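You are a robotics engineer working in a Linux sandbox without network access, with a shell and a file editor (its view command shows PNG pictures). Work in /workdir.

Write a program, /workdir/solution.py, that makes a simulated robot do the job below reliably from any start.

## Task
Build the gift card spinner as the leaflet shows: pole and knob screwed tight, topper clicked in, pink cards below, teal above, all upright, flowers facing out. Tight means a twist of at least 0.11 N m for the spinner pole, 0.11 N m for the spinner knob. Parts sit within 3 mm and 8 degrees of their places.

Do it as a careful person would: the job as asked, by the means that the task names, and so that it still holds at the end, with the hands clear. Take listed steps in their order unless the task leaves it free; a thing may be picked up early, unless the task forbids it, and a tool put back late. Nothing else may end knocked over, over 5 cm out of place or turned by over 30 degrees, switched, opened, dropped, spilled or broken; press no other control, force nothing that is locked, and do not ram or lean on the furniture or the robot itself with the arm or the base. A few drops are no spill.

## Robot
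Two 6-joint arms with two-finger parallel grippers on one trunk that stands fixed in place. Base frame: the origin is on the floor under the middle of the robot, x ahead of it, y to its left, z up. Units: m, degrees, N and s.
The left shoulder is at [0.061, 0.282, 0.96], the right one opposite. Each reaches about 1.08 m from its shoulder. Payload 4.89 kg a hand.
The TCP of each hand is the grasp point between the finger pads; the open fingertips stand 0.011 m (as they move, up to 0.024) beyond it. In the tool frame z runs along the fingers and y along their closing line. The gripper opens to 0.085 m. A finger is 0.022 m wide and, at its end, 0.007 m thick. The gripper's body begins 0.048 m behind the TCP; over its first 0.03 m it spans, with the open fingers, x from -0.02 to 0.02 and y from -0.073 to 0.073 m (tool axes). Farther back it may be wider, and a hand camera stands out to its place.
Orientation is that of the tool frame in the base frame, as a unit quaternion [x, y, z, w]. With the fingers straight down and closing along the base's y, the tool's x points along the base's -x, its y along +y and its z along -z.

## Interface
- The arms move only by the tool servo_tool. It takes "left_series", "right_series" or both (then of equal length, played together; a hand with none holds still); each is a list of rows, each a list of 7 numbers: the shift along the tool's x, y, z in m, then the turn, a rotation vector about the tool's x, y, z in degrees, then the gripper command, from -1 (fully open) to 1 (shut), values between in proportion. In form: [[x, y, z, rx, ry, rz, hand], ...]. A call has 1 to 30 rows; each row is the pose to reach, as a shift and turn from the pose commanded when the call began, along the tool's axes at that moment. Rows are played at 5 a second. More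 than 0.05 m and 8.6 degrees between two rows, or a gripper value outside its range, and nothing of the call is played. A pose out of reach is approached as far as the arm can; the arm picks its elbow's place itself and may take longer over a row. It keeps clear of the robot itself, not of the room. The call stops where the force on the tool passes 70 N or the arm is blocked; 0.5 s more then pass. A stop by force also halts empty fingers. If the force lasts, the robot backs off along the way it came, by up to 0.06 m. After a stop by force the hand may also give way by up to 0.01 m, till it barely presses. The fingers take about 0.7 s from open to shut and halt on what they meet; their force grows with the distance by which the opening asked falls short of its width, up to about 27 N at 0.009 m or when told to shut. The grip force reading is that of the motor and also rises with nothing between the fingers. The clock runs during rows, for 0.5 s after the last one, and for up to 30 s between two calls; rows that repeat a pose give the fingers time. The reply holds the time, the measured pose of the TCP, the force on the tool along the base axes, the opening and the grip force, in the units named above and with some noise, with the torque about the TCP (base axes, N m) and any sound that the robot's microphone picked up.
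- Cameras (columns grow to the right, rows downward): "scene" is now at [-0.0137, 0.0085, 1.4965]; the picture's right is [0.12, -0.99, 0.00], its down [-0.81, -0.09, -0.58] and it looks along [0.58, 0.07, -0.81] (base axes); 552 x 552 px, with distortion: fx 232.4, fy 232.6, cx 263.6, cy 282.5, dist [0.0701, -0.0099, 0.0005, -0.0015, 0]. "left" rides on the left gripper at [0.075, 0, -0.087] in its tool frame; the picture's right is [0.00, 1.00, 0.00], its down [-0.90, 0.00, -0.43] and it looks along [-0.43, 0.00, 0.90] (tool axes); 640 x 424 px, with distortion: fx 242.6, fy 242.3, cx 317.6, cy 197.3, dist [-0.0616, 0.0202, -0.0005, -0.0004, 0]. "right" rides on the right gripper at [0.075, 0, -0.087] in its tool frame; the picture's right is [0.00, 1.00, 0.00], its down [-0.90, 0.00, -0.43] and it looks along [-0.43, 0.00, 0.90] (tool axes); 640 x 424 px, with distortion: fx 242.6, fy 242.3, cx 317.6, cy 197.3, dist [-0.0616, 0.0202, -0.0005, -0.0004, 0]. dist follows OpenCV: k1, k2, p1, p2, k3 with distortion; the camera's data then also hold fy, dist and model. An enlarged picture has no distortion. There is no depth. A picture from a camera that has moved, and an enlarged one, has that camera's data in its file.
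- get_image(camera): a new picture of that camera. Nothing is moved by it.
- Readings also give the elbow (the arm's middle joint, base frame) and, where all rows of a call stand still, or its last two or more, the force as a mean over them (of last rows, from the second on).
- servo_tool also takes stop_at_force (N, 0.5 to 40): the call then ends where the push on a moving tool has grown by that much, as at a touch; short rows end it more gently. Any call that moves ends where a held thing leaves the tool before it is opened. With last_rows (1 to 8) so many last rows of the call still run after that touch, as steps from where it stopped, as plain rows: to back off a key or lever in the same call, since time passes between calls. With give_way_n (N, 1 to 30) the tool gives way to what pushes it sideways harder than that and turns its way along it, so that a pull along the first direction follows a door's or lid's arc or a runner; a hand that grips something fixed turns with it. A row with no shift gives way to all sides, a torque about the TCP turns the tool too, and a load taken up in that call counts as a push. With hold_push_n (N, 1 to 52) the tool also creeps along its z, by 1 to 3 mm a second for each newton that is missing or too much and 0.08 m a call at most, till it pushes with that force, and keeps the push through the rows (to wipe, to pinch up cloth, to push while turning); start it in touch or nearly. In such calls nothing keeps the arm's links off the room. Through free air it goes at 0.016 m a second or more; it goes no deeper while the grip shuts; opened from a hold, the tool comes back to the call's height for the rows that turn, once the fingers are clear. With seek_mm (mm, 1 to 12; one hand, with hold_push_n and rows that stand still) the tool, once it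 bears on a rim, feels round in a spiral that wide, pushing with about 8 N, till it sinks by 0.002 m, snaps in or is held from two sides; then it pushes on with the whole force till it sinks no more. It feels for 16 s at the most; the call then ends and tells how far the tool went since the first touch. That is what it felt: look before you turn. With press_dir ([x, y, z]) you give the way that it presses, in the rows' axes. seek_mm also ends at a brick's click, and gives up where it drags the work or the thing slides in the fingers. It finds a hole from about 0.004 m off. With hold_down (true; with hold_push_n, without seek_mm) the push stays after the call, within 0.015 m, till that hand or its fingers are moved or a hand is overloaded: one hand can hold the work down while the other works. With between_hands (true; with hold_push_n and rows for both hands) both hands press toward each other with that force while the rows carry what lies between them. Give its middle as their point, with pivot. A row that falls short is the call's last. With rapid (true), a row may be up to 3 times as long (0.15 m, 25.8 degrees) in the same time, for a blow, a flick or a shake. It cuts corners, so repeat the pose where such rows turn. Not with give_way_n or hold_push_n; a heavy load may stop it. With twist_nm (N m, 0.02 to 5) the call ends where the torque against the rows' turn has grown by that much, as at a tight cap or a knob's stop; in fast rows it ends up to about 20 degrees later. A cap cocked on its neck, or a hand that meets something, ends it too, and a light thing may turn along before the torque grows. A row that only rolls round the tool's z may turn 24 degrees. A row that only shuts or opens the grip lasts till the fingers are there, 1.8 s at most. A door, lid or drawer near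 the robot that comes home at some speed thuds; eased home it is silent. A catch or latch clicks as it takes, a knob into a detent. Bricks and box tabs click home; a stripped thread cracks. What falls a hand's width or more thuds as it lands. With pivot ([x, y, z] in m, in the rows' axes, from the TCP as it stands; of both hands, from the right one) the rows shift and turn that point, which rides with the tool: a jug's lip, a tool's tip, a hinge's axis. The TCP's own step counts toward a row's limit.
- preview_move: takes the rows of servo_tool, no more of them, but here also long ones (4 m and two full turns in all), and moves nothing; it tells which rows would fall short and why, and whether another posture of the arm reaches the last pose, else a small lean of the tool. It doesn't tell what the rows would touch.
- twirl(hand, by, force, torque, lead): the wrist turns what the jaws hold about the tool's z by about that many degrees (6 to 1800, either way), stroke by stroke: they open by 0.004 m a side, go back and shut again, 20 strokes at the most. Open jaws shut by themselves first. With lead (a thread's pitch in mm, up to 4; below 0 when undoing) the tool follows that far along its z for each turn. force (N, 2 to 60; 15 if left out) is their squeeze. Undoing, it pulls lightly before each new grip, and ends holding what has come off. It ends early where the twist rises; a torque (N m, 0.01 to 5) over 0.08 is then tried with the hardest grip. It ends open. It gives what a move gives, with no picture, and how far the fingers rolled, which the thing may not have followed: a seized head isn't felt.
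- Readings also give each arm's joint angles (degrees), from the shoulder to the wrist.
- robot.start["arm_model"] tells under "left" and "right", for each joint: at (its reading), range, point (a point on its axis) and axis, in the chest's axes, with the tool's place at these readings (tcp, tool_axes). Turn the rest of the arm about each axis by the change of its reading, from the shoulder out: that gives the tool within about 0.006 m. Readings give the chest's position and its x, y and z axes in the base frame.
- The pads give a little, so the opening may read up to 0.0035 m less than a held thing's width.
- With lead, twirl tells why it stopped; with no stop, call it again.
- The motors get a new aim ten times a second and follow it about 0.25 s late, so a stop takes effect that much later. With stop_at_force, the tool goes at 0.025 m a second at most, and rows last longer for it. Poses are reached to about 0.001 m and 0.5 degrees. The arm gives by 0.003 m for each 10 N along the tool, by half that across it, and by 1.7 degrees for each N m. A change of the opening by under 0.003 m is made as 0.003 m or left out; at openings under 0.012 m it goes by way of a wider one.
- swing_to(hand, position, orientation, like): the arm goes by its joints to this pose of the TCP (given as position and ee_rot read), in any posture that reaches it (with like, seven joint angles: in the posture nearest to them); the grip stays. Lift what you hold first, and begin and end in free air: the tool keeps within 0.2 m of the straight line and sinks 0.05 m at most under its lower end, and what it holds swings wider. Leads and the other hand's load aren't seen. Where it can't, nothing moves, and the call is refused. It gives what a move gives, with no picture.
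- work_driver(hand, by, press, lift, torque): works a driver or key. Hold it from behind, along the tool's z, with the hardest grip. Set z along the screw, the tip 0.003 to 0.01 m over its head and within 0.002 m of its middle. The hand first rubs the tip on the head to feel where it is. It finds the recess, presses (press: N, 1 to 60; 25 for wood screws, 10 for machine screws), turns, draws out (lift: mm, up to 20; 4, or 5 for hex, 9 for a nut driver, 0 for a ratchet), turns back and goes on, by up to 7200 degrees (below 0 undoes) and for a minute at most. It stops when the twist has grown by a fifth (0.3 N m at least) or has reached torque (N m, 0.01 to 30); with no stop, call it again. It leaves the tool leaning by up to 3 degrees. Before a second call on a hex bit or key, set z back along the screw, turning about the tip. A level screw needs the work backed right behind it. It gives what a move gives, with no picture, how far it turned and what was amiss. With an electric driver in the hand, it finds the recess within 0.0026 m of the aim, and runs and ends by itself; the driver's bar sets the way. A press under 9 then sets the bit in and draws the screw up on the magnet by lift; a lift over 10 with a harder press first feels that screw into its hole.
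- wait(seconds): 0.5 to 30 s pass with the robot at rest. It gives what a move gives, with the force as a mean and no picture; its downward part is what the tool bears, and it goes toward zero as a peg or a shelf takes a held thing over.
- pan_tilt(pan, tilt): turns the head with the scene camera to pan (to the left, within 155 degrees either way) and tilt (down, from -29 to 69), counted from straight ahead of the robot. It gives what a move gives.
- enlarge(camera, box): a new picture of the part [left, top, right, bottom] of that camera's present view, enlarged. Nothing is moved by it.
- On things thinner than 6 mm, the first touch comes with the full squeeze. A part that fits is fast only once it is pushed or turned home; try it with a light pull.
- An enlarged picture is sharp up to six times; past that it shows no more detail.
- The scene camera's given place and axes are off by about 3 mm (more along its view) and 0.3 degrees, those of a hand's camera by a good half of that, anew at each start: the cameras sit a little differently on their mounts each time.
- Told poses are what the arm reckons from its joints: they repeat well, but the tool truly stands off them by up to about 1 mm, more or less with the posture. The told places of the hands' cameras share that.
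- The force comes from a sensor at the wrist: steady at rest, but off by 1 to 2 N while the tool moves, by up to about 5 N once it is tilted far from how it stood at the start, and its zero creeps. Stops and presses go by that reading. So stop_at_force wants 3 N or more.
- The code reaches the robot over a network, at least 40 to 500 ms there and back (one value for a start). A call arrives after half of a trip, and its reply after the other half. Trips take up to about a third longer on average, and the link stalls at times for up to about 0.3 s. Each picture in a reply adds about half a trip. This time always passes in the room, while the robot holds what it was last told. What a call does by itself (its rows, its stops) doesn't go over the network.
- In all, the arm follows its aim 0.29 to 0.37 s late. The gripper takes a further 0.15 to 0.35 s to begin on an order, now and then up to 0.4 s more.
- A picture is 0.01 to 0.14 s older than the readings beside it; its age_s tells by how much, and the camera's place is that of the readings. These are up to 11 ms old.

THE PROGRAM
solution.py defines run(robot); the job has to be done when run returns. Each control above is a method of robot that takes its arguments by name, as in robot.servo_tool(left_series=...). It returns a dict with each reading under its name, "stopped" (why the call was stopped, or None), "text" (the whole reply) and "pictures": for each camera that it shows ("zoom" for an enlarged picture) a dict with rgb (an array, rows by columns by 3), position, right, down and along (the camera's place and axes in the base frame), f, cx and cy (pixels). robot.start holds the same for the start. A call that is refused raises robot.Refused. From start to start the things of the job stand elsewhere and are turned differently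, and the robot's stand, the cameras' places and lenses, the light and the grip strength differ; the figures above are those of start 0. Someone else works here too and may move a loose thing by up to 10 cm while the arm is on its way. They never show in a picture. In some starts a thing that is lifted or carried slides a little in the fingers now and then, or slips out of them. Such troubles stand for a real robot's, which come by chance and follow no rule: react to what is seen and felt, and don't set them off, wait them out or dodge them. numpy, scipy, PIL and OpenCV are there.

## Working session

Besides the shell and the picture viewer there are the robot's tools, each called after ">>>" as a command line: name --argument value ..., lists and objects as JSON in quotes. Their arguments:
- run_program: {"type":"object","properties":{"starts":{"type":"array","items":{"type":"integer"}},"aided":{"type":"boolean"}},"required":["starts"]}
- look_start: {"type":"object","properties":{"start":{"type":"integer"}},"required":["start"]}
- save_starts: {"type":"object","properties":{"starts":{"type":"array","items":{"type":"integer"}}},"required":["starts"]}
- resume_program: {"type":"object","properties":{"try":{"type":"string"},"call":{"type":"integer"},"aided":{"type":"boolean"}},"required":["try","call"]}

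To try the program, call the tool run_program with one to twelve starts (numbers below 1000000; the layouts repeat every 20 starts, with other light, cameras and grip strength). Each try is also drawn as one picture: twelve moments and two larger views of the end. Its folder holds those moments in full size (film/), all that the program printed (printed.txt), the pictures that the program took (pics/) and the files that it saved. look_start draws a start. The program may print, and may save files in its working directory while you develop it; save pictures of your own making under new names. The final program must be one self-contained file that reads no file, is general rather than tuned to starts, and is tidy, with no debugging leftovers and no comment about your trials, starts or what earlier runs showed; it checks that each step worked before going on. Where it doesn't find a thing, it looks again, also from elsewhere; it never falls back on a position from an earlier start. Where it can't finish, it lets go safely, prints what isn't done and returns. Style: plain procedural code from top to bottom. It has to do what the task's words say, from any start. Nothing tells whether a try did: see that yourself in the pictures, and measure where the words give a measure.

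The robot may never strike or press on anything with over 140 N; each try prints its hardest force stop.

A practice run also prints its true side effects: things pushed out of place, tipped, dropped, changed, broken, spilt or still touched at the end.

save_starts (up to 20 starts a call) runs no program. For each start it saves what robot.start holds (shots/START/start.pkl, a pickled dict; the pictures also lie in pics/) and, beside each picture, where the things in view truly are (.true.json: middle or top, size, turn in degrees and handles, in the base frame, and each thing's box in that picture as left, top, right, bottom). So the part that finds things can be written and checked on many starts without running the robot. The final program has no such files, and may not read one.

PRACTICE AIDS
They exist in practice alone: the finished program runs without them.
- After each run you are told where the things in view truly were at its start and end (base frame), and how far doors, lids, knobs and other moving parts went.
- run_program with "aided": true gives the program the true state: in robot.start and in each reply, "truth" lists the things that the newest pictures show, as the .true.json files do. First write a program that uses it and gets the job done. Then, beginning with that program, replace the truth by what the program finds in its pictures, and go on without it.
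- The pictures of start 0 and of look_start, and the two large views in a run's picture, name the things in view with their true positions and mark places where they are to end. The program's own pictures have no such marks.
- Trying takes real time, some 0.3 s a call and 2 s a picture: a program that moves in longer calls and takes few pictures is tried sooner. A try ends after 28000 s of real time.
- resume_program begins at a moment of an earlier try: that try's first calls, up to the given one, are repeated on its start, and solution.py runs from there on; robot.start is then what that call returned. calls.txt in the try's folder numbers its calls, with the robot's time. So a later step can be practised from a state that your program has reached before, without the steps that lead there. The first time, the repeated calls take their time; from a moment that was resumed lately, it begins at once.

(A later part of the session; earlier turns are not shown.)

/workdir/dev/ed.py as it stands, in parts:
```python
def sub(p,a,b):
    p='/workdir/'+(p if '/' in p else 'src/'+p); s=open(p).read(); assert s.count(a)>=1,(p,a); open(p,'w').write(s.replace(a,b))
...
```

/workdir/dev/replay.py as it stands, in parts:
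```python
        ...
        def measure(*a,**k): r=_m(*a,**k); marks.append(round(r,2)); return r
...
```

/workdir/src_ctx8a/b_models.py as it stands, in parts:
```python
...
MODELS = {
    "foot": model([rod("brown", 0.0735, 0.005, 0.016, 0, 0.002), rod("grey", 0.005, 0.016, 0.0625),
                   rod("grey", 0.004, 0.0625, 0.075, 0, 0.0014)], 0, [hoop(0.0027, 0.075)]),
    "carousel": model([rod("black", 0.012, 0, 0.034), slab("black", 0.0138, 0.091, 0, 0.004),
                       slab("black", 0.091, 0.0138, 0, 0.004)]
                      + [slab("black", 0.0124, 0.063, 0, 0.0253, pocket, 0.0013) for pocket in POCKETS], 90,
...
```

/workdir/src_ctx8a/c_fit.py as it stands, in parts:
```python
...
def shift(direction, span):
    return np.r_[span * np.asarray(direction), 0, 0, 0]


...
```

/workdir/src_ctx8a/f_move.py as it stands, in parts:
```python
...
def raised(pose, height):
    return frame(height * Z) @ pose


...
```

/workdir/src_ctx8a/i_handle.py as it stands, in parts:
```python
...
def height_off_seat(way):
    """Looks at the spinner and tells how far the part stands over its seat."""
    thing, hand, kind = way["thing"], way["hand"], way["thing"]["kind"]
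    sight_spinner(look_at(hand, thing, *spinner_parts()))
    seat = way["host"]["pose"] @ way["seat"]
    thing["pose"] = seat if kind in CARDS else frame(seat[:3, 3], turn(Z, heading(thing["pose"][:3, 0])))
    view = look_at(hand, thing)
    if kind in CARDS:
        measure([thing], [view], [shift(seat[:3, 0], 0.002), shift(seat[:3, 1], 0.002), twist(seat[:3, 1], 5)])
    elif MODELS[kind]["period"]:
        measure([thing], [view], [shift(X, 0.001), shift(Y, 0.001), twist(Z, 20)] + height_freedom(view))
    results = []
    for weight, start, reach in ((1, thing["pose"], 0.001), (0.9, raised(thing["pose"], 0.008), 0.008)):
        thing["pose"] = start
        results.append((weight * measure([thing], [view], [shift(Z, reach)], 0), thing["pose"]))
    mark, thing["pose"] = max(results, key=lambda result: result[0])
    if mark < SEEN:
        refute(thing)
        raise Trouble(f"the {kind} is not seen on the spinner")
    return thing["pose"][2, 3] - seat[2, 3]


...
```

```bash
cd /workdir && cat src/e_reach.py src/f_move.py src/h_plan.py
```

```text
# ---------------------------------------------------------------- reach and clearance

MOST_STRETCH, MOST_ROLL, ROOM = 0.811, 171, 0.02


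def arm_base(hand):
    return np.array([0.06, 0.42 * HANDS[hand], 0.96])


def arm_shape(hand, tool):
    """For a pose of the tool: points along the forearm and wrist, the arm's stretch, and the wrist's roll."""
    side, wrist = HANDS[hand], tool[:3, 3] - 0.242 * tool[:3, 2]
    swing = np.degrees(np.arcsin(0.131 / max(apart(wrist, arm_base(hand)), 0.14)))
    across = turn(Z, heading(wrist - arm_base(hand)) + side * swing) @ Y
    link = np.cross(tool[:3, 2], across)
    link /= np.linalg.norm(link)
    shoulder, knuckle = arm_base(hand) - 0.131 * side * across, wrist - 0.1 * link
    stretch = np.linalg.norm(knuckle - shoulder)
    chord, share = (knuckle - shoulder) / stretch, (0.425 ** 2 - 0.392 ** 2 + stretch ** 2) / (2 * stretch)
    elbow = shoulder + share * chord + np.sqrt(max(0.425 ** 2 - share ** 2, 0)) * np.cross(chord, across)
    offset = 0.124 * side * across
    points = np.vstack([np.linspace(elbow, knuckle, 9) + offset, knuckle + offset / 2, knuckle, wrist])
    return points, stretch, np.degrees(np.arctan2(link @ tool[:3, 1], -link @ tool[:3, 0]))


def reaches(hand, tool, spare=0.0):
    _, stretch, roll = arm_shape(hand, tool)
    return 0.2 < stretch < MOST_STRETCH - spare and abs(roll) < MOST_ROLL - 600 * spare


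def within_reach(hand, tool, spare=0.005):
    """The pose, drawn toward the arm's base as far as it has to be."""
    tool = tool.copy()
    for _ in range(60):
        if arm_shape(hand, tool)[1] > MOST_STRETCH - spare:
            tool[:3, 3] -= turn(Z, heading(tool[:3, 3] - arm_base(hand))) @ (0.005 * X)
    return tool


def obstacles(but=()):
    return (STATE["boards"] + [(SLOT, slot) for slot in STATE["slots"]]
            + [(MODELS[thing["kind"]], thing["pose"]) for thing in STATE["things"]
               if thing["state"] != "held" and not among(thing, but)])


def clearance(hand, tool, opening, around, load=None):
    """The least gap between the obstacles and the arm, the hand and its load (a shape and its pose in the tool)."""
    arm = arm_shape(hand, tool)[0]
    bodies = [(hand_model(round(opening * 1000)), tool)] + ([(load[0], tool @ load[1])] if load else [])
    gaps = [arm[:, 2].min() - 0.058 - TABLE]
    for shape, pose in around:
        gaps += [gap(*body, shape, pose) for body in bodies]
        if np.linalg.norm(arm - apply(pose, shape["middle"]), axis=1).min() < shape["radius"] + 0.09:
            gaps.append(distances(shape, pose, arm).min() - 0.052)
    return min(gaps)


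def height_over_table(shape, pose):
    return apply(pose, shape["probes"])[:, 2].min() - TABLE


def between(hand, start, end, step=0.045, swing=8.0):
    """Poses from one to another that set out and arrive gently; the wrist turns the way that its range allows."""
    yaws = [tool_angles(pose)[0] for pose in (start, end)]
    roll = arm_shape(hand, start)[2] - arm_shape(hand, end)[2]
    yaw = roll + wrap(yaws[1] - yaws[0] - roll)
    rest = Rotation.from_matrix(start[:3, :3].T @ turn(Z, -yaw) @ end[:3, :3]).as_rotvec()
    way = end[:3, 3] - start[:3, 3]
    rows = max(np.linalg.norm(way) / step, (abs(yaw) + np.degrees(np.linalg.norm(rest))) / swing)
    count = int(1.3 * rows) + 1
    shares = np.arange(1, count + 1) / count
    shares -= 0.29 * np.sin(2 * np.pi * shares) / (2 * np.pi)
    return [frame(start[:3, 3] + share * way, turn(Z, share * yaw) @ start[:3, :3] @ cv2.Rodrigues(share * rest)[0])
            for share in shares]


def route(hand, start, goal, opening, load):
    """Poses that lead to the goal: straight if there is room, else up, across as low as there is room, and down.
    On the way across the fingers point straight down if they have to."""
    around, shape = obstacles(), hand_model(round(opening * 1000))

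    def free(stops, margin, floor=0.04):
        return all(arm_shape(hand, pose)[1] < MOST_STRETCH + 0.003
                   and clearance(hand, pose, opening, around, load) > margin
                   and min(height_over_table(shape, pose), height_over_table(load[0], pose @ load[1]) if load else 1)
                   > floor for leg in itertools.pairwise(stops) for pose in between(hand, *leg, 0.02, 10))

    if free([start, goal], ROOM):
        return between(hand, start, goal)
    margins = [min(most, 0.6 * clearance(hand, pose, opening, around, load) - 0.002)
               for pose, most in ((start, 0.001), (goal, ROOM))]
    for height in np.arange(max(start[2, 3], goal[2, 3]), 1.25, 0.015):
        up, down = (within_reach(hand, frame([*pose[:2, 3], height], pose[:3, :3]), 0.002) for pose in (start, goal))
        upright = [within_reach(hand, tool_pose(pose[:3, 3], tool_angles(pose)[0]), 0.002) for pose in (up, down)]
        for across in ([up, down], [up, *upright, down]):
            if free(across, ROOM) and free([start, up], margins[0], -1) and free([down, goal], margins[1], -1):
                return (between(hand, start, up, 0.03) + [up]
                        + [pose for leg in itertools.pairwise(across) for pose in between(hand, *leg)]
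                        + [down] + between(hand, down, goal, 0.025))
    STATE[hand]["dead ends"].append(goal)
    raise Trouble(f"the {hand} hand finds no free way")


# ---------------------------------------------------------------- moving and looking

def call(control, **arguments):
    reply = getattr(STATE["robot"], control)(**arguments)
    if "left_position" in reply:
        STATE["reading"] = reply
    return reply


def tool_of(hand):
    reading = STATE["reading"]
    return frame(reading[hand + "_position"], Rotation.from_quat(reading[hand + "_ee_rot"]).as_matrix())


def width_of(hand):
    return min(STATE["reading"][hand + "_grip_width"], WIDE)


def load_of(hand):
    """The shape of what the hand holds, and its pose in the tool frame."""
    for thing in things_that_are("held"):
        if thing["hand"] == hand:
            return MODELS[thing["kind"]], thing["held"]
    return None


def play(hand, poses, **options):
    """Moves the tool through the poses. Gives the reason if the robot stopped on the way."""
    start, command = tool_of(hand), 1 - 2 * STATE[hand]["opening"] / WIDE
    while poses:
        count = 30 if len(poses) <= 23 else 20
        steps = [inverse(start) @ pose for pose in poses[:count]]
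        rows = [[*step[:3, 3], *Rotation.from_matrix(step[:3, :3]).as_rotvec(degrees=True), command] for step in steps]
        stopped = call("servo_tool", **{hand + "_series": np.array(rows).tolist()}, **options)["stopped"]
        if stopped:
            return stopped
        start, poses = poses[:count][-1], poses[count:]
    return None


def follow(hand, poses):
    """Moves through the poses and comes to rest at the last. After a push the arm is under tension, and the first
    move falls short by as much; so what is left is made up once."""
    goal = poses[-1]
    for _ in range(2):
        stopped = play(hand, poses + [goal] * 2)
        if stopped:
            raise Trouble(f"the {hand} hand was stopped: {stopped}")
        if np.linalg.norm(tool_of(hand)[:3, 3] - goal[:3, 3]) < 0.012:
            return
        poses = between(hand, tool_of(hand), goal, 0.01)
    raise Trouble(f"the {hand} hand fell short of its goal")


def glide(hand, goal, step=0.03):
    follow(hand, between(hand, tool_of(hand), goal, step))


def creep(hand, goal, force=5):
    """Moves slowly toward the goal. Gives the reason if the tool met something on the way."""
    start = tool_of(hand)
    rows = int(np.linalg.norm(goal[:3, 3] - start[:3, 3]) / 0.003) + 1
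    return play(hand, [frame(place, goal[:3, :3]) for place in np.linspace(start[:3, 3], goal[:3, 3], rows + 1)[1:]]
                + [goal], stop_at_force=force)


def travel(hand, goal):
    other = "left" if hand == "right" else "right"
    if apart(tool_of(other)[:3, 3], parking(other)[:3, 3]) > 0.02 and not np.allclose(goal, parking(hand)):
        travel(other, parking(other))
    follow(hand, route(hand, tool_of(hand), goal, width_of(hand), load_of(hand)))


def parking(hand):
    return tool_pose([0.42, 0.5 * HANDS[hand], 1.08])


def set_opening(hand, opening):
    STATE[hand]["opening"] = min(opening, WIDE)
    play(hand, [tool_of(hand)])


def raised(pose, height):
    return frame(height * Z) @ pose


def camera_axes(picture):
    return Rotation.from_matrix(np.transpose([picture["right"], picture["down"], picture["along"]])).as_matrix()


def look(hand, points=None):
    """An enlarged picture that takes in the points, or all that is seen before the fingers."""
    state, box, load = STATE[hand], [106, 0, 534, 284], load_of(hand)
    solids = hand_model(round(width_of(hand) * 1000))["solids"][:-2]
    if points is None:
        solids = solids + ([planes @ inverse(load[1]) for planes in load[0]["solids"]] if load else [])
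    else:
        pixels = project({**state["lens"], "into": inverse(tool_of(hand) @ state["mount"])}, points)
        middle = np.clip((pixels.min(0) + pixels.max(0)) / 2, [54, 36], [586, 388])
        half = np.maximum(0.55 * np.ptp(pixels, axis=0) + 12, [54, 36])
        box = [int(value) for value in np.clip([*middle - half, *middle + half], 0, [640, 424] * 2)]
    picture = call("enlarge", camera=hand, box=box)["pictures"]["zoom"]
    tool = frame(tool_of(hand)[:3, 3], camera_axes(picture) @ state["mount"][:3, :3].T)
    view = make_view(picture, tool, state["mount"], solids, state["table colour"])
    state["table colour"] = view["table_colour"]
    return view


def look_at(hand, *things):
    for thing in things_that_are("held"):
        thing["pose"] = tool_of(thing["hand"]) @ thing["held"]
    return look(hand, np.vstack([apply(thing["pose"], MODELS[thing["kind"]]["probes"]) for thing in things]))


# ---------------------------------------------------------------- planning how to carry a thing

# For each kind of thing: the height on its z at which the pads take it, and its width there.
GRIPS = {"foot": (0.048, 0.01), "carousel": (0.027, 0.024), "pink": (0.066, 0.056), "teal": (0.066, 0.056),
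         "topper": (0.042, 0.0555), "ring": (0.0155, 0.03), "pole": (0.074, 0.025), "knob": (0.024, 0.028)}
# For each part: how far it slides from its first touch to its seat, how much of that is screwed or pressed, and the
# least and most pitch at which it is put in. The topper goes in with the camera low, where it shows the peg.
FITTINGS = {"ring": (0.059, 0, -9, 9), "carousel": (0.047, 0, -9, 9), "pole": (0.012, 0.005, -9, 9),
            "knob": (0.012, 0.007, -9, 9), "pink": (0.022, 0, -59, 59), "teal": (0.022, 0, -59, 59),
            "topper": (0.014, 0.004, -20, 74)}
SLACK = 0.016


def fingertips(kind, tool):
    """The height of the lowest corner of the fingertips, when they are round the thing."""
    width = GRIPS[kind][1]
    corners = itertools.product((-0.011, 0.011), (-width / 2 - SLACK, width / 2 + SLACK), [finger_tip(width)])
    return apply(tool, list(corners))[:, 2].min()


def grip_on(kind, pose):
    """Where the pads take the thing, in its own frame, and its width there.
    One that is upside down is taken by its other end, a carousel then by a pocket."""
    height, width = GRIPS[kind]
    if pose[2, 2] > -0.5 or kind == "topper":
        return height * Z, width
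    if kind == "carousel":
        return apply(POCKETS[0], 0.012 * Z), 0.064
    return apply(other_end(kind), height * Z), width


def grip_pose(kind, pose, spin, pitch, skew=0):
    """The tool's pose for a grip that closes along the thing's y, turned by the spin about the thing's z."""
    (point, width), pose = grip_on(kind, pose), pose @ frame(axes=turn(Z, spin))
    lean = turn(Z, heading(pose[:3, 1]) - 90 + skew) @ turn(X, elevation(pose[:3, 1]))
    tool = frame(apply(pose, point), lean) @ tool_pose(0, 0, pitch) @ frame((0.012 - finger_tip(width)) * Z)
    return raised(tool, max(0, TABLE + 0.0015 - fingertips(kind, tool)))


def rise_over(kind, pose, tool):
    """How far the tool has to rise for the fingertips to be over the thing."""
    return apply(pose, MODELS[kind]["probes"])[:, 2].max() + 0.012 - fingertips(kind, tool)


def strain(hand, tool, rise):
    """A cost for how hard the pose is on the arm. It is infinite if the pose, or that so much over it, is out of
    reach, or if no way led there before."""
    over = raised(tool, rise)
    if not (reaches(hand, tool, 0.004) and reaches(hand, over, 0.004)) or any(
            np.allclose(over[:3], pose[:3], atol=[0.2, 0.2, 0.2, 0.02]) for pose in STATE[hand]["dead ends"]):
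        return np.inf
    _, stretch, roll = arm_shape(hand, tool)
    return (tool_angles(tool)[1] / 30) ** 2 + (tool[2, 1] / 0.3) ** 2 + (roll / 170) ** 4 + (stretch / 0.8) ** 12


def crowding(hand, tool, opening, around):
    room = min(clearance(hand, tool, opening, around), 0.03)
    return 0.02 / room if room > 0.002 else np.inf


def grips_for(thing, at_foot=False):
    """The grips that can be had on the thing as it is: cost, hand, the tool's pose in the thing's frame, and width.
    A lying thing may be taken a little askew, for the closing jaws turn it straight, and a lying card at its foot
    if its head is hemmed in."""
    kind, pose = thing["kind"], thing["pose"]
    if thing["state"] == "held":
        return [(0, thing["hand"], inverse(thing["held"]), thing["width"])]
    step, width, grips = MODELS[kind]["period"] or (30 if spins(kind, pose) else 180), grip_on(kind, pose)[1], []
    around, fingers = obstacles([thing]), hand_model(round(1000 * (width + SLACK)))
    skews = (0, -15, 15) if abs(pose[2, 2]) < 0.9 else (0,)
    for spin, skew, pitch in itertools.product(range(0, 360, step), skews, range(-60, 41, 10)):
        tool = grip_pose(kind, pose @ other_end(kind) if at_foot else pose, spin, pitch, skew)
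        if abs(tool[2, 1]) < 0.7 and gap(fingers, tool, MODELS[kind], pose) > 0.002:
            for hand in HANDS:
                cost = strain(hand, tool, rise_over(kind, pose, tool)) + abs(skew) / 2
                cost += crowding(hand, tool, width + SLACK, around) if cost < np.inf else 0
                grips += [(cost, hand, inverse(pose) @ tool, width)] * int(cost < np.inf)
    return grips if grips or at_foot or kind not in CARDS or abs(pose[2, 2]) > 0.5 else grips_for(thing, True)


def best_way(thing, grips, goals):
    """The cheapest way to take the thing to one of the goals with one grip; its cost is infinite if there is none.
    A goal is the thing that it is to sit on, or None for the table, and the pose relative to that.
    A card goes onto the spinner only if its flower has been seen, or will be as it is picked up."""
    kind, ways = thing["kind"], []
    for (cost, hand, grip, width), (host, seat) in itertools.product(grips, goals):
        if host and kind in CARDS and not thing.get("checked") and (grip @ STATE[hand]["mount"])[0, 3] < 0.045:
            continue
        tool = (host["pose"] if host else np.eye(4)) @ seat @ grip
        least, most = FITTINGS[kind][2:] if host else (-65, 45)
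        fall = max(TABLE - fingertips(kind, tool), 0)
        if abs(tool[2, 1]) < 0.1 and least < tool_angles(tool)[1] < most and fall < 0.02:
            rise = FITTINGS[kind][0] + 0.012 if host else 0.03
            ways.append({"cost": cost + strain(hand, tool, rise) + 6000 * fall, "thing": thing, "hand": hand,
                         "grip": grip, "width": width, "host": host, "seat": seat, "rise": rise, "tool": tool})
    best, around = {"cost": np.inf}, obstacles([thing])
    for way in sorted(ways, key=lambda way: way["cost"]):
        if way["cost"] + 0.6 >= best["cost"]:
            break
        way["cost"] += crowding(way["hand"], way["tool"], way["width"] + SLACK, around)
        best = cheapest([best, way])
    return best


def cheapest(ways):
    return min(ways, key=lambda way: way["cost"], default={"cost": np.inf})


def footprints(bodies):
    return np.vstack([apply(pose, shape["probes"])[:, :2] for shape, pose in bodies])


def table_cells(margin=0.015):
    """Places that are on the table, for they lie by a margin among the things that stood on it; and by how far."""
    cells = GRID[::3, ::3].reshape(-1, 2)
    inset = -(cells @ STATE["table"][:, :2].T + STATE["table"][:, 2]).max(1)
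    return cells[inset > margin], inset[inset > margin]


def free_spots(thing, reserved):
    """A few places within easy reach where the thing has room, the best first."""
    (cells, inset), radius = table_cells(), np.linalg.norm(MODELS[thing["kind"]]["probes"][:, :2], axis=1).max()
    room = cKDTree(footprints(obstacles([thing]) + reserved)).query(cells)[0] - radius
    reach = np.min([np.linalg.norm(cells - arm_base(hand)[:2], axis=1) for hand in HANDS], axis=0)
    worth = (np.minimum(room, 0.08) + np.minimum(inset, 0.05) - 0.5 * np.maximum(reach - 0.74, 0)
             - 0.08 * np.linalg.norm(cells - thing["pose"][:2, 3], axis=1))
    worth[(room < max(0.018, 0.045 - radius)) | (reach > 0.84) | (reach < 0.5)] = -np.inf
    spots = []
    while len(spots) < 8 and worth.max() > -np.inf:
        spots.append(cells[worth.argmax()])
        worth[np.linalg.norm(cells - spots[-1], axis=1) < 0.06] = -np.inf
    return spots


def places_to_rest(thing, reserved):
    """For one spot after another: groups of like goals, and the goals that stand there.
    A card stands only in an empty slot of a holder, unless it can't be aimed."""
    kind, standing = thing["kind"], []
    slotted = kind in CARDS and not thing.get("askew")
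    if slotted:
        standing = [(None, slot @ frame(axes=turn(Z, yaw))) for slot in STATE["slots"] for yaw in (0, 180)
                    if all(apart(slot[:3, 3], card["pose"][:3, 3]) > 0.03 for card in things_that_are("loose", *CARDS))]
        yield [[goal] for goal in standing], standing
    faces = [frame(axes=turn(Z, spin)) for spin in range(0, 360, MODELS[kind]["period"] or 180)]
    for spot in free_spots(thing, reserved):
        poses = [resting(kind, stance, spot, yaw) for stance in STANCES[kind] for yaw in range(0, 360, 30)]
        lying = [[(None, pose @ face) for face in faces] for pose in poses if pose[2, 2] < 0.9]
        if not slotted:
            standing = [(None, pose) for pose in poses if pose[2, 2] > 0.9 and pose[2, 3] < TABLE + 0.001]
        yield [standing] * (not slotted) + lying, standing


def cost_from(thing, pose, onward, standing):
    """What it would cost to take the thing from this pose to an onward goal, or first to stand it up."""
    now = dict(thing)
    thing.update(pose=pose, state="loose")
    grips = grips_for(thing)
    costs = [best_way(thing, grips, onward)["cost"], 100]
    if pose[2, 2] < 0.9:
        costs.append(best_way(thing, grips, standing)["cost"] + 15)
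    thing.update(now)
    return min(costs)


def way_to_table(thing, onward=(), reserved=()):
    """The best way to set the thing down with room round it, so that it can go on to the onward goals."""
    grips, best = grips_for(thing), {"cost": np.inf}
    for groups, standing in places_to_rest(thing, list(reserved)):
        for way in (best_way(thing, grips, goals) for goals in groups):
            if onward and way["cost"] < best["cost"]:
                way["cost"] += cost_from(thing, way["seat"], onward, standing)
            best = cheapest([best, way])
        if best["cost"] < 15:
            break
    return best


def way_to_drag(thing):
    """The best way to draw a thing toward the open: the step, the hand, and the pose that presses on the thing."""
    shape, pose, around = MODELS[thing["kind"]], thing["pose"], obstacles([thing])
    middle, points = middle_of(thing["kind"], pose), apply(pose, shape["probes"])
    others, table = cKDTree(footprints(around)), cKDTree(table_cells(0)[0])

    def worth(step):
        room = np.minimum(others.query(points[:, :2] + step[:2])[0], 0.08).mean()
        least = min(gap(shape, frame(share * step) @ pose, *body) for body in around for share in (0.2, 0.4, 0.7, 1))
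        return room + 10 * min(least + 0.002, 0) - 2 * table.query((middle + step)[:2])[0]

    step, ways = max((turn(Z, yaw) @ (0.07 * X) for yaw in range(0, 360, 20)), key=worth), []
    for share in (0, 0.35, 0.7):
        ahead = middle + share * step * np.max((points - middle) @ step) / (step @ step)
        column = ahead + np.arange(0.08, -0.08, -0.001)[:, None] * Z
        top = column[np.argmin(np.maximum(distances(shape, pose, column), 0))]
        for hand, yaw, pitch in itertools.product(HANDS, range(0, 360, 30), (0, 20, 40)):
            tool = tool_pose(top, yaw, pitch) @ frame(-finger_tip(0) * Z)
            cost = 3 * share + strain(hand, tool, 0.03) + strain(hand, frame(step) @ tool, 0.04)
            if cost < np.inf:
                cost += sum(crowding(hand, frame(done * step) @ tool, 0, around) for done in (0, 0.5, 1))
                ways.append({"cost": cost, "step": step, "hand": hand, "tool": tool})
    return cheapest(ways)


def place_for_foot(foot):
    """The nearest place at which both arms reach all round the spinner, and the loose parts that are in its way."""
    cells, inset = table_cells()
    cells, inset = np.vstack([foot["pose"][:2, 3], cells]), np.r_[1, inset]
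    parts = things_that_are("loose", "carousel", "ring", "pole", "knob", "topper")
    in_way = np.array([np.linalg.norm(cells - middle_of(part["kind"], part["pose"])[:2], axis=1)
                       < (0.15 if part["kind"] == "carousel" else 0.122) for part in parts])
    reach = np.max([np.linalg.norm(cells - arm_base(hand)[:2], axis=1) for hand in HANDS], axis=0)
    room = cKDTree(footprints(obstacles([foot, *parts]))).query(cells)[0]
    cost = (np.linalg.norm(cells - cells[0], axis=1) + 0.2 * in_way.sum(0) + 20 * np.maximum(reach - 0.8, 0)
            + 100 * np.maximum(0.095 - room, 0) + 8 * np.maximum(0.06 - inset, 0))
    cost[0] -= 0.12
    best = cost.argmin()
    return cells[best], [part for part, flags in zip(parts, in_way) if flags[best]]
```

```bash
cd /workdir && export OMP_NUM_THREADS=1 OPENBLAS_NUM_THREADS=1 && cat dev/ed.py && cat dev/log.py && ls runs | tail -50 && (V=1 python3 dev/replay.py seat pole,knob,ring 020_start77 020_start71 020_start80 2>&1 | cut -c1-200)
```

```text
def sub(p,a,b):
    p='/workdir/'+(p if '/' in p else 'src/'+p); s=open(p).read(); assert s.count(a)>=1,(p,a); open(p,'w').write(s.replace(a,b))
def cut(p,a,b,new=''):
    p='/workdir/'+(p if '/' in p else 'src/'+p); s=open(p).read(); i=s.index(a); j=s.index(b,i) if b else len(s); open(p,'w').write(s[:i]+new+s[j:])


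# ================= dev logging
import json as _json, time as _time, traceback as _tb, pickle as _pickle
np.set_printoptions(precision=4, suppress=True, linewidth=200)
_LOG = {'n': 0, 'v': 0, 't0': _time.time(), 'truth': {}}
_NAMES = {'spinner foot':'foot','bearing ring':'ring','card carousel':'carousel','spinner pole':'pole','spinner knob':'knob','price topper':'topper','gift card pack':'card','sign block':'block'}
def log(*a):
    with open('log.txt', 'a') as f:
        print('[%d %.0fs]' % (_LOG['n'], STATE['reading'].get('time_s', 0) if STATE else 0), *a, file=f)
def brief(p): 
    y, pi = tool_angles(p); return '(%.4f %.4f %.4f y%.1f p%.1f)' % (*p[:3, 3], y, pi)
def tb(p): return '(%.4f %.4f %.4f x%.1f t%.1f/%.0f)' % (*p[:3, 3], heading(p[:3, 0]), np.degrees(np.arccos(np.clip(p[2, 2], -1, 1))), heading(p[:3, 2]))
def mm(v): return '[' + ' '.join('%.1f' % (1000 * x) for x in v) + ']'
_call = call
def call(control, **kw):
    _LOG['n'] += 1
    r = _call(control, **kw)
    _LOG['last'] = r
    extra = [l for l in r['text'].split('\n') if not l.startswith(('left_', 'right_', 'chest', 'head', 'time_s')) and 'joints allow' not in l and l.strip()]
    extra = [e.replace('the force on the tool changed by as much as was asked', 'TOUCH').split('; the commanded pose')[0] for e in extra]
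    if control != 'enlarge' and (r['stopped'] or extra): log('   reply', control, [e[:230] for e in extra] or r['stopped'], {k: v for k, v in r.items() if 'sound' in k} or '')
    return r
_look = look
def look(hand, points=None):
    v = _look(hand, points); r = _LOG['last']
    d = {k: np.array(x).tolist() for k, x in r['pictures']['zoom'].items() if k not in ('rgb', 'model')}
    d['read'] = {k: x for k, x in STATE['reading'].items() if k.startswith(('left_', 'right_', 'time'))}
    d.update(truth=r.get('truth'), side=hand, mount=STATE[hand]['mount'].tolist(), table=np.array(STATE[hand]['table colour']).tolist(), call=_LOG['n'])
    _LOG['v'] += 1; v['n'] = _LOG['n']; v['truth'] = r.get('truth') or []
    _json.dump(d, open('v%03d.json' % _LOG['n'], 'w'))
    return v
def _things(): return [dict(kind=t['kind'], pose=t['pose'].tolist(), state=t['state']) for t in STATE['things']]
_fit = fit
def fit(shape, pose, views, freedoms, others=(), **kw):
    q, m = _fit(shape, pose, views, freedoms, others, **kw)
    _LOG['fit'] = (pose, q, m)
    return q, m
_measure = measure
def measure(things, views, freedoms, least=SEEN):
    before = _things()
    m = _measure(things, views, freedoms, least); p, q, _ = _LOG['fit']
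    if not views: return m
    t = things[0]; d = inverse(p) @ q; move = (q - p)[:3, 3]
    if t['state'] == 'held': move = tool_of(t['hand'])[:3, :3].T @ move
    tr = [x for x in views[0]['truth'] if _NAMES.get(x['name']) == ('card' if t['kind'] in CARDS else t['kind'])]
    mid = middle_of(t['kind'], q); tr = min(tr, key=lambda x: np.linalg.norm(x['centre'] - mid)) if tr else None
    log('  fit', t['state'], t['kind'] + '+%d' % (len(things) - 1) * (len(things) > 1), 'v%d' % views[0]['n'], tb(q), 'd', mm(move), '%.1fdeg' % np.degrees(Rotation.from_matrix(d[:3, :3]).magnitude()), 'mark %.2f' % m + '!' * (m <= least),
        'true%s t%d' % (mm(tr['centre'] - mid), tr['tilt']) if tr else '')
    with open('fits.jsonl', 'a') as f: print(_json.dumps(dict(views=[v['n'] for v in views], which=[i for i, x in enumerate(STATE['things']) if among(x, things)], first=[x is t for x in STATE['things']].index(True), before=before, slots=np.array(STATE['slots']).tolist(), motion=(q @ inverse(p)).tolist(), mark=m, freedoms=np.array(freedoms).tolist())), file=f)
    return m
_search = search
def search(kind, views, *a, **kw):
    f = _search(kind, views, *a, **kw)
    tr = {tuple(x['centre']) for v in views for x in v['truth'] if _NAMES.get(x['name']) == ('card' if kind in CARDS else kind)}
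    err = lambda x: '%.0f' % (1000 * min(np.linalg.norm(c - middle_of(kind, x['pose'])) for c in tr)) if tr else ''
    log('  search', kind, 'v%d-%d' % (views[0]['n'], views[-1]['n']), [(np.round(middle_of(kind, x['pose']), 3).tolist(), round(float(x['mark']), 2), err(x)) for x in sorted(f, key=lambda x: -x['mark'])[:min(COUNTS[kind], 2) + 1]])
    return f
_calibrate = calibrate
def calibrate(hand):
    _calibrate(hand); log('  mount', hand, mm(STATE[hand]['mount'][:3, 3]), '%.2f' % _LOG['fit'][2])
_play = play
def play(hand, poses, **options):
    s = _play(hand, poses, **options)
    if options: log('  play', {k: v for k, v in options.items() if k != 'press_dir'}, 'off', mm((tool_of(hand) - poses[-1])[:3, 3]), 'F', STATE['reading'][hand + '_contact_force'], 'M', STATE['reading'][hand + '_moment'])
    return s
_follow = follow
def follow(hand, poses):
    try: _follow(hand, poses)
    except Trouble:
        log('  FOLLOW', len(poses), brief(poses[0]), brief(poses[-1]), 'at', brief(tool_of(hand)), _LOG['last']['text'].replace('\n', ' | ')); raise
_set_opening = set_opening
def set_opening(hand, opening):
    _set_opening(hand, opening)
    if opening < width_of(hand) - .003: log('  grip %.4f' % width_of(hand), STATE['reading'][hand + '_gripper_force'], 'F', STATE['reading'][hand + '_contact_force'])
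_carry = carry
def carry(way):
    t = way['thing']
    log('CARRY', t['kind'], t['state'], way['hand'], brief(t['pose'] @ way['grip']), '->', 'SPINNER' if way['host'] else 'table', brief(way['tool']), 'cost %.1f' % way['cost'])
    return _carry(way)
_prw = right_way_round
def right_way_round(thing, view):
    kind, pose = thing['kind'], thing['pose']
    extra = np.round(seam_strengths(pose, view), 3) if kind == 'knob' else '-' if kind in CARDS else ''
    r = _prw(thing, view)
    if r is not pose or len(extra): log('  way round', r is not pose, extra, thing.get('checked', ''))
    return r
_take_stock = take_stock
def take_stock():
    _pickle.dump({k: ({a: b for a, b in v.items() if a != 'pictures'} if k == 'reading' else v) for k, v in STATE.items() if k not in ('robot', 'variants')}, open('s%03d.pkl' % _LOG['n'], 'wb'))
    _take_stock()
_attempt = attempt
def attempt(step, *a):
    def logged():
        try: step(*a)
        except (Trouble, STATE['robot'].Refused) as e:
            log('TROUBLE', step.__name__, e); _LOG['troubles'] = _LOG.get('troubles', 0) + 1
            if _LOG['troubles'] > MOST_TROUBLES: raise RuntimeError('dev: too many troubles')
            raise
    return _attempt(logged)
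_find_in_place = find_in_place
def find_in_place(kind, views):
    f = _find_in_place(kind, views); log('  in place', kind, [(tb(x['pose']), round(x['mark'], 2)) for x in f]); return f
_search_strays = search_strays
def search_strays(kind, views, place):
    f = _search_strays(kind, views, place)
    tr = {(tuple(x['centre']), x['tilt']) for v in views for x in v['truth'] if _NAMES.get(x['name']) == ('card' if kind in CARDS else kind) and apart(x['centre'], place) < .08}
    log('  STRAY', kind, [v['n'] for v in views], place, [(np.round(middle_of(kind, x['pose']), 3).tolist(), int(np.degrees(np.arccos(x['pose'][2, 2]))), round(float(x['mark']), 2)) for x in sorted(f, key=lambda x: -x['mark'])[:2]], 'true', tr)
    return f
_way_to_drag = way_to_drag
def way_to_drag(thing):
    w = _way_to_drag(thing); log('DRAG', thing['kind'], tb(thing['pose']), '%.1f' % w['cost'], *([w['hand'], brief(w['tool']), w['step']] if w['cost'] < np.inf else [])); return w
MOST_TROUBLES = 7
_run = run
def run(robot):
    try: _run(robot)
    except Exception:
        log(_tb.format_exc()); print('EXC', _tb.format_exc().strip().split('\n')[-1])
    log('END built', len(things_that_are('built')), 'real %.0f' % (_time.time() - _LOG['t0']))
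014_start8
014_start9
015_start0
015_start10
015_start11
015_start12
015_start13
015_start2
015_start4
015_start6
016_start10
016_start34
016_start35
016_start36
016_start37
016_start38
016_start39
016_start4
017_start41
017_start43
017_start45
017_start47
017_start48
017_start49
017_start52
017_start53
018_start60
018_start61
018_start62
018_start63
018_start64
018_start65
018_start66
018_start67
019_start69
019_start70
019_start71
019_start72
019_start73
019_start75
019_start77
019_start80
020_start71
020_start77
020_start80
020_start82
020_start84
020_start86
020_start95
020_start99
020_start77 74 ring [-0.4  0.3  0.4] dyaw 0.0 dtilt 0.0 [0.67, 0.66, '-0.4']
020_start77 110 pole [-0.2  1.8 -2.9] dyaw 0.0 dtilt 0.0 [0.24, 0.32, 'the pole is not seen on the spinner']
020_start77 286 pole [-0.2  1.8 -3.1] dyaw 0.0 dtilt 0.0 [0.25, 0.33, 'the pole is not seen on the spinner']
020_start71 70 ring [-0.   1.1 -0.9] dyaw 0.0 dtilt 0.0 [0.68, 0.67, '0.9']
020_start71 123 pole [-0.5  1.2  0.4] dyaw 0.0 dtilt 0.0 [0.4, 0.51, '4.1']
020_start71 133 pole [-1.4  0.7  1.2] dyaw 0.0 dtilt 0.0 [0.52, 0.52, '-0.7']
020_start71 323 knob [-1.5  0.9  1.3] dyaw 0.0 dtilt 0.0 [0.78, 0.85, '6.7']
020_start71 333 knob [-1.6  0.2  0.2] dyaw 0.0 dtilt 0.0 [0.77, 0.78, '-0.2']
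020_start80 70 ring [-0.8 -0.4  0.3] dyaw 0.0 dtilt 0.0 [0.63, 0.64, '-0.3']
020_start80 108 pole [-1.  -0.8  1.6] dyaw 0.0 dtilt 0.0 [0.52, 0.56, '2.9']
020_start80 118 pole [-1.2 -0.5  0.5] dyaw 0.0 dtilt 0.0 [0.51, 0.52, '-1.0']
020_start80 257 knob [-0.3  1.  -0.3] dyaw 0.0 dtilt 0.0 [0.35, 0.85, '7.3']
020_start80 267 knob [-0.8  0.9 -0.3] dyaw 0.0 dtilt 0.0 [0.69, 0.71, '0.3']
13 median xy,z,yaw,mark [1.2921 0.4603 0.     0.64  ] 90% [1.8218 2.6285 0.     0.836 ] 10% mark 0.36600000000000005 0.12 s each
```

```bash
cd /workdir && export OMP_NUM_THREADS=1 OPENBLAS_NUM_THREADS=1 && (python3 dev/replay.py seat all $(ls runs | grep -E '^0(16|19|20)_') 2>&1 | cut -c1-200 | tail -25) && python3 - <<'E'
exec(open('dev/ed.py').read())
sub('i_handle.py','''    results = []
    for weight, start, reach in ((1, thing["pose"], 0.001), (0.9, raised(thing["pose"], 0.008), 0.008)):
        thing["pose"] = start
        results.append((weight * measure([thing], [view], [shift(Z, reach)], 0), thing["pose"]))
''','''    results, sideways = [], [] if MODELS[kind]["period"] else [shift(view["tool"][:3, 1], 0.002)]
    for weight, start, reach in ((1, thing["pose"], 0.001), (0.9, raised(thing["pose"], 0.008), 0.008)):
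        thing["pose"] = start
        results.append((weight * measure([thing], [view], [shift(Z, reach)] + sideways, 0), thing["pose"]))
''')
E
echo; python3 dev/replay.py seat all $(ls runs | grep -E '^0(16|19|20)_') 2>&1 | cut -c1-200 | tail -25
```

```text
019_start80 442 topper [-1184.5  -250.8  -962.3] dyaw 79.7 dtilt 96.0 [0.23, 0.2, 0.2, 'the topper is not seen on the spinner']
019_start80 459 topper [-1184.2  -250.5  -962. ] dyaw 79.7 dtilt 96.0 [0.18, 0.15, 0.15, 'the topper is not seen on the spinner']
019_start80 612 topper [-1500.1  -174.2  -813.8] dyaw -77.1 dtilt 96.0 [0.02, 0.02, 0.0, 'the topper is not seen on the spinner']
019_start80 660 topper [-1476.   -394.4  -980.8] dyaw -31.4 dtilt 96.0 [0.17, 0.16, 0.3, 'the topper is not seen on the spinner']
019_start80 740 topper [-1520.2  -201.5  -785.4] dyaw -76.3 dtilt 96.0 [0.12, 0.08, 0.09, 'the topper is not seen on the spinner']
020_start77 110 pole [-0.2  1.8 -2.9] dyaw 0.0 dtilt 0.0 [0.24, 0.32, 'the pole is not seen on the spinner']
020_start77 286 pole [-0.2  1.8 -3.1] dyaw 0.0 dtilt 0.0 [0.25, 0.33, 'the pole is not seen on the spinner']
020_start95 273 knob [-2.  -1.3  0.2] dyaw 0.0 dtilt 0.0 [0.56, 0.73, '6.8']
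368 median xy,z,yaw,mark [0.7019 0.208  0.1587 0.64  ] 90% [1.4206 0.8312 0.7103 0.77  ] 10% mark 0.54 0.22 s each

019_start80 442 topper [-1184.5  -250.8  -962.3] dyaw 79.7 dtilt 96.0 [0.23, 0.2, 0.2, 'the topper is not seen on the spinner']
019_start80 459 topper [-1184.2  -250.5  -962. ] dyaw 79.7 dtilt 96.0 [0.18, 0.15, 0.15, 'the topper is not seen on the spinner']
019_start80 612 topper [-1500.1  -174.2  -813.8] dyaw -77.1 dtilt 96.0 [0.02, 0.02, 0.0, 'the topper is not seen on the spinner']
019_start80 660 topper [-1476.   -394.4  -980.8] dyaw -31.4 dtilt 96.0 [0.17, 0.16, 0.3, 'the topper is not seen on the spinner']
019_start80 740 topper [-1520.2  -201.5  -785.4] dyaw -76.3 dtilt 96.0 [0.12, 0.08, 0.09, 'the topper is not seen on the spinner']
020_start95 273 knob [-2.2 -1.1  0.3] dyaw 0.0 dtilt 0.0 [0.57, 0.71, '6.7']
368 median xy,z,yaw,mark [0.6773 0.2081 0.1587 0.65  ] 90% [1.3888 0.8268 0.7103 0.8   ] 10% mark 0.56 0.22 s each
```

```bash
cd /workdir && export OMP_NUM_THREADS=1 OPENBLAS_NUM_THREADS=1 && (V=1 python3 dev/replay.py seat pole $(ls runs | grep -E '^0(16|19|20)_') 2>&1 | cut -c5-120 | tail -60)
```

```text
start10 157 pole [-0.9  0.6 -0.4] dyaw 0.0 dtilt 0.0 [0.57, 0.57, '4.9']
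start10 167 pole [-0.7  0.7  0.5] dyaw 0.0 dtilt 0.0 [0.55, 0.56, '-0.0']
start34 96 pole [-0.6 -0.  -0.4] dyaw 0.0 dtilt 0.0 [0.59, 0.59, '4.9']
start34 106 pole [-0.8  0.3  0.6] dyaw 0.0 dtilt 0.0 [0.58, 0.57, '-0.1']
start35 124 pole [-1.4 -0.5 -0.3] dyaw 0.0 dtilt 0.0 [0.6, 0.6, '4.8']
start35 134 pole [-1.4 -0.4 -0.3] dyaw 0.0 dtilt 0.0 [0.59, 0.59, '-0.2']
start36 147 pole [ 0.3 -0.3 -0.9] dyaw 0.0 dtilt 0.0 [0.58, 0.58, '5.4']
start36 157 pole [ 0.2 -0.2 -0. ] dyaw 0.0 dtilt 0.0 [0.57, 0.57, '0.5']
start37 109 pole [-0.6 -0.3 -1.1] dyaw 0.0 dtilt 0.0 [0.58, 0.58, '5.6']
start37 119 pole [-0.5 -0.1  0. ] dyaw 0.0 dtilt 0.0 [0.59, 0.59, '0.5']
start38 145 pole [-0.2 -0.2 -1. ] dyaw 0.0 dtilt 0.0 [0.56, 0.56, '5.5']
start38 155 pole [0.5 0.7 0.1] dyaw 0.0 dtilt 0.0 [0.56, 0.56, '0.4']
start39 158 pole [ 0.3 -0.2  0.8] dyaw 0.0 dtilt 0.0 [0.53, 0.54, '3.7']
start39 168 pole [ 0.4 -0.3  1.5] dyaw 0.0 dtilt 0.0 [0.53, 0.53, '-1.0']
start4 123 pole [-0.6  0.1  0.3] dyaw 0.0 dtilt 0.0 [0.56, 0.56, '4.2']
start4 133 pole [-0.8 -0.   0.9] dyaw 0.0 dtilt 0.0 [0.55, 0.55, '-0.4']
start69 109 pole [-0.6 -0.7 -0. ] dyaw 0.0 dtilt 0.0 [0.45, 0.59, '4.5']
start69 119 pole [-0.8  0.2  0.7] dyaw 0.0 dtilt 0.0 [0.59, 0.59, '-0.2']
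start70 190 pole [-0.5 -0.5  0.2] dyaw 0.0 dtilt 0.0 [0.56, 0.56, '4.3']
start70 200 pole [-0.4 -0.5  1.4] dyaw 0.0 dtilt 0.0 [0.54, 0.54, '-0.9']
start72 107 pole [-0.6 -0.4  0.6] dyaw 0.0 dtilt 0.0 [0.6, 0.6, '3.9']
start72 117 pole [-0.6 -0.3  1.5] dyaw 0.0 dtilt 0.0 [0.6, 0.6, '-1.0']
start73 124 pole [-1.3  0.1  0.4] dyaw 0.0 dtilt 0.0 [0.53, 0.53, '4.1']
start73 134 pole [-1.2  0.1  1.7] dyaw 0.0 dtilt 0.0 [0.53, 0.53, '-1.2']
start75 156 pole [-0.1 -1.   0.5] dyaw 0.0 dtilt 0.0 [0.59, 0.59, '4.0']
start75 166 pole [-0.  -0.8  1.7] dyaw 0.0 dtilt 0.0 [0.58, 0.59, '-1.2']
start80 110 pole [-1.3 -1.2  0.5] dyaw 0.0 dtilt 0.0 [0.58, 0.58, '4.0']
start80 120 pole [-1.2 -0.7  1.5] dyaw 0.0 dtilt 0.0 [0.55, 0.55, '-1.0']
start71 123 pole [-0.4  1.4  0.4] dyaw 0.0 dtilt 0.0 [0.4, 0.51, '4.1']
start71 133 pole [-1.3  0.9  1.2] dyaw 0.0 dtilt 0.0 [0.51, 0.51, '-0.7']
start77 110 pole [ 0.4  0.9 -1.8] dyaw 0.0 dtilt 0.0 [0.38, 0.56, '6.3']
start77 286 pole [ 0.3  0.9 -1.9] dyaw 0.0 dtilt 0.0 [0.38, 0.56, '6.4']
start80 108 pole [-1.1 -0.6  0.6] dyaw 0.0 dtilt 0.0 [0.57, 0.57, '3.9']
start80 118 pole [-1.2 -0.2  0.6] dyaw 0.0 dtilt 0.0 [0.55, 0.54, '-1.1']
start82 111 pole [-1.1 -0.3 -0.2] dyaw 0.0 dtilt 0.0 [0.57, 0.57, '4.7']
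start82 121 pole [-1.4  0.1  0.8] dyaw 0.0 dtilt 0.0 [0.56, 0.56, '-0.3']
start84 120 pole [-0.2  0.6 -0.8] dyaw 0.0 dtilt 0.0 [0.55, 0.55, '5.3']
start84 130 pole [-0.2  0.6 -0.6] dyaw 0.0 dtilt 0.0 [0.55, 0.55, '0.1']
start86 184 pole [-0.2 -0.1 -0.1] dyaw 0.0 dtilt 0.0 [0.59, 0.59, '4.6']
start86 194 pole [-0.3 -0.1 -0.3] dyaw 0.0 dtilt 0.0 [0.57, 0.57, '-0.2']
start95 126 pole [-1.  -1.3  0.8] dyaw 0.0 dtilt 0.0 [0.6, 0.61, '3.7']
start95 136 pole [-1.1 -0.7  0.7] dyaw 0.0 dtilt 0.0 [0.59, 0.59, '-1.2']
start99 122 pole [-0.8  0.5  0.5] dyaw 0.0 dtilt 0.0 [0.56, 0.57, '4.0']
start99 132 pole [-0.9  0.5  1.4] dyaw 0.0 dtilt 0.0 [0.56, 0.56, '-0.9']
edian xy,z,yaw,mark [0.9052 0.6339 0.     0.57  ] 90% [1.4434 1.5467 0.     0.59  ] 10% mark 0.533 0.23 s each
```

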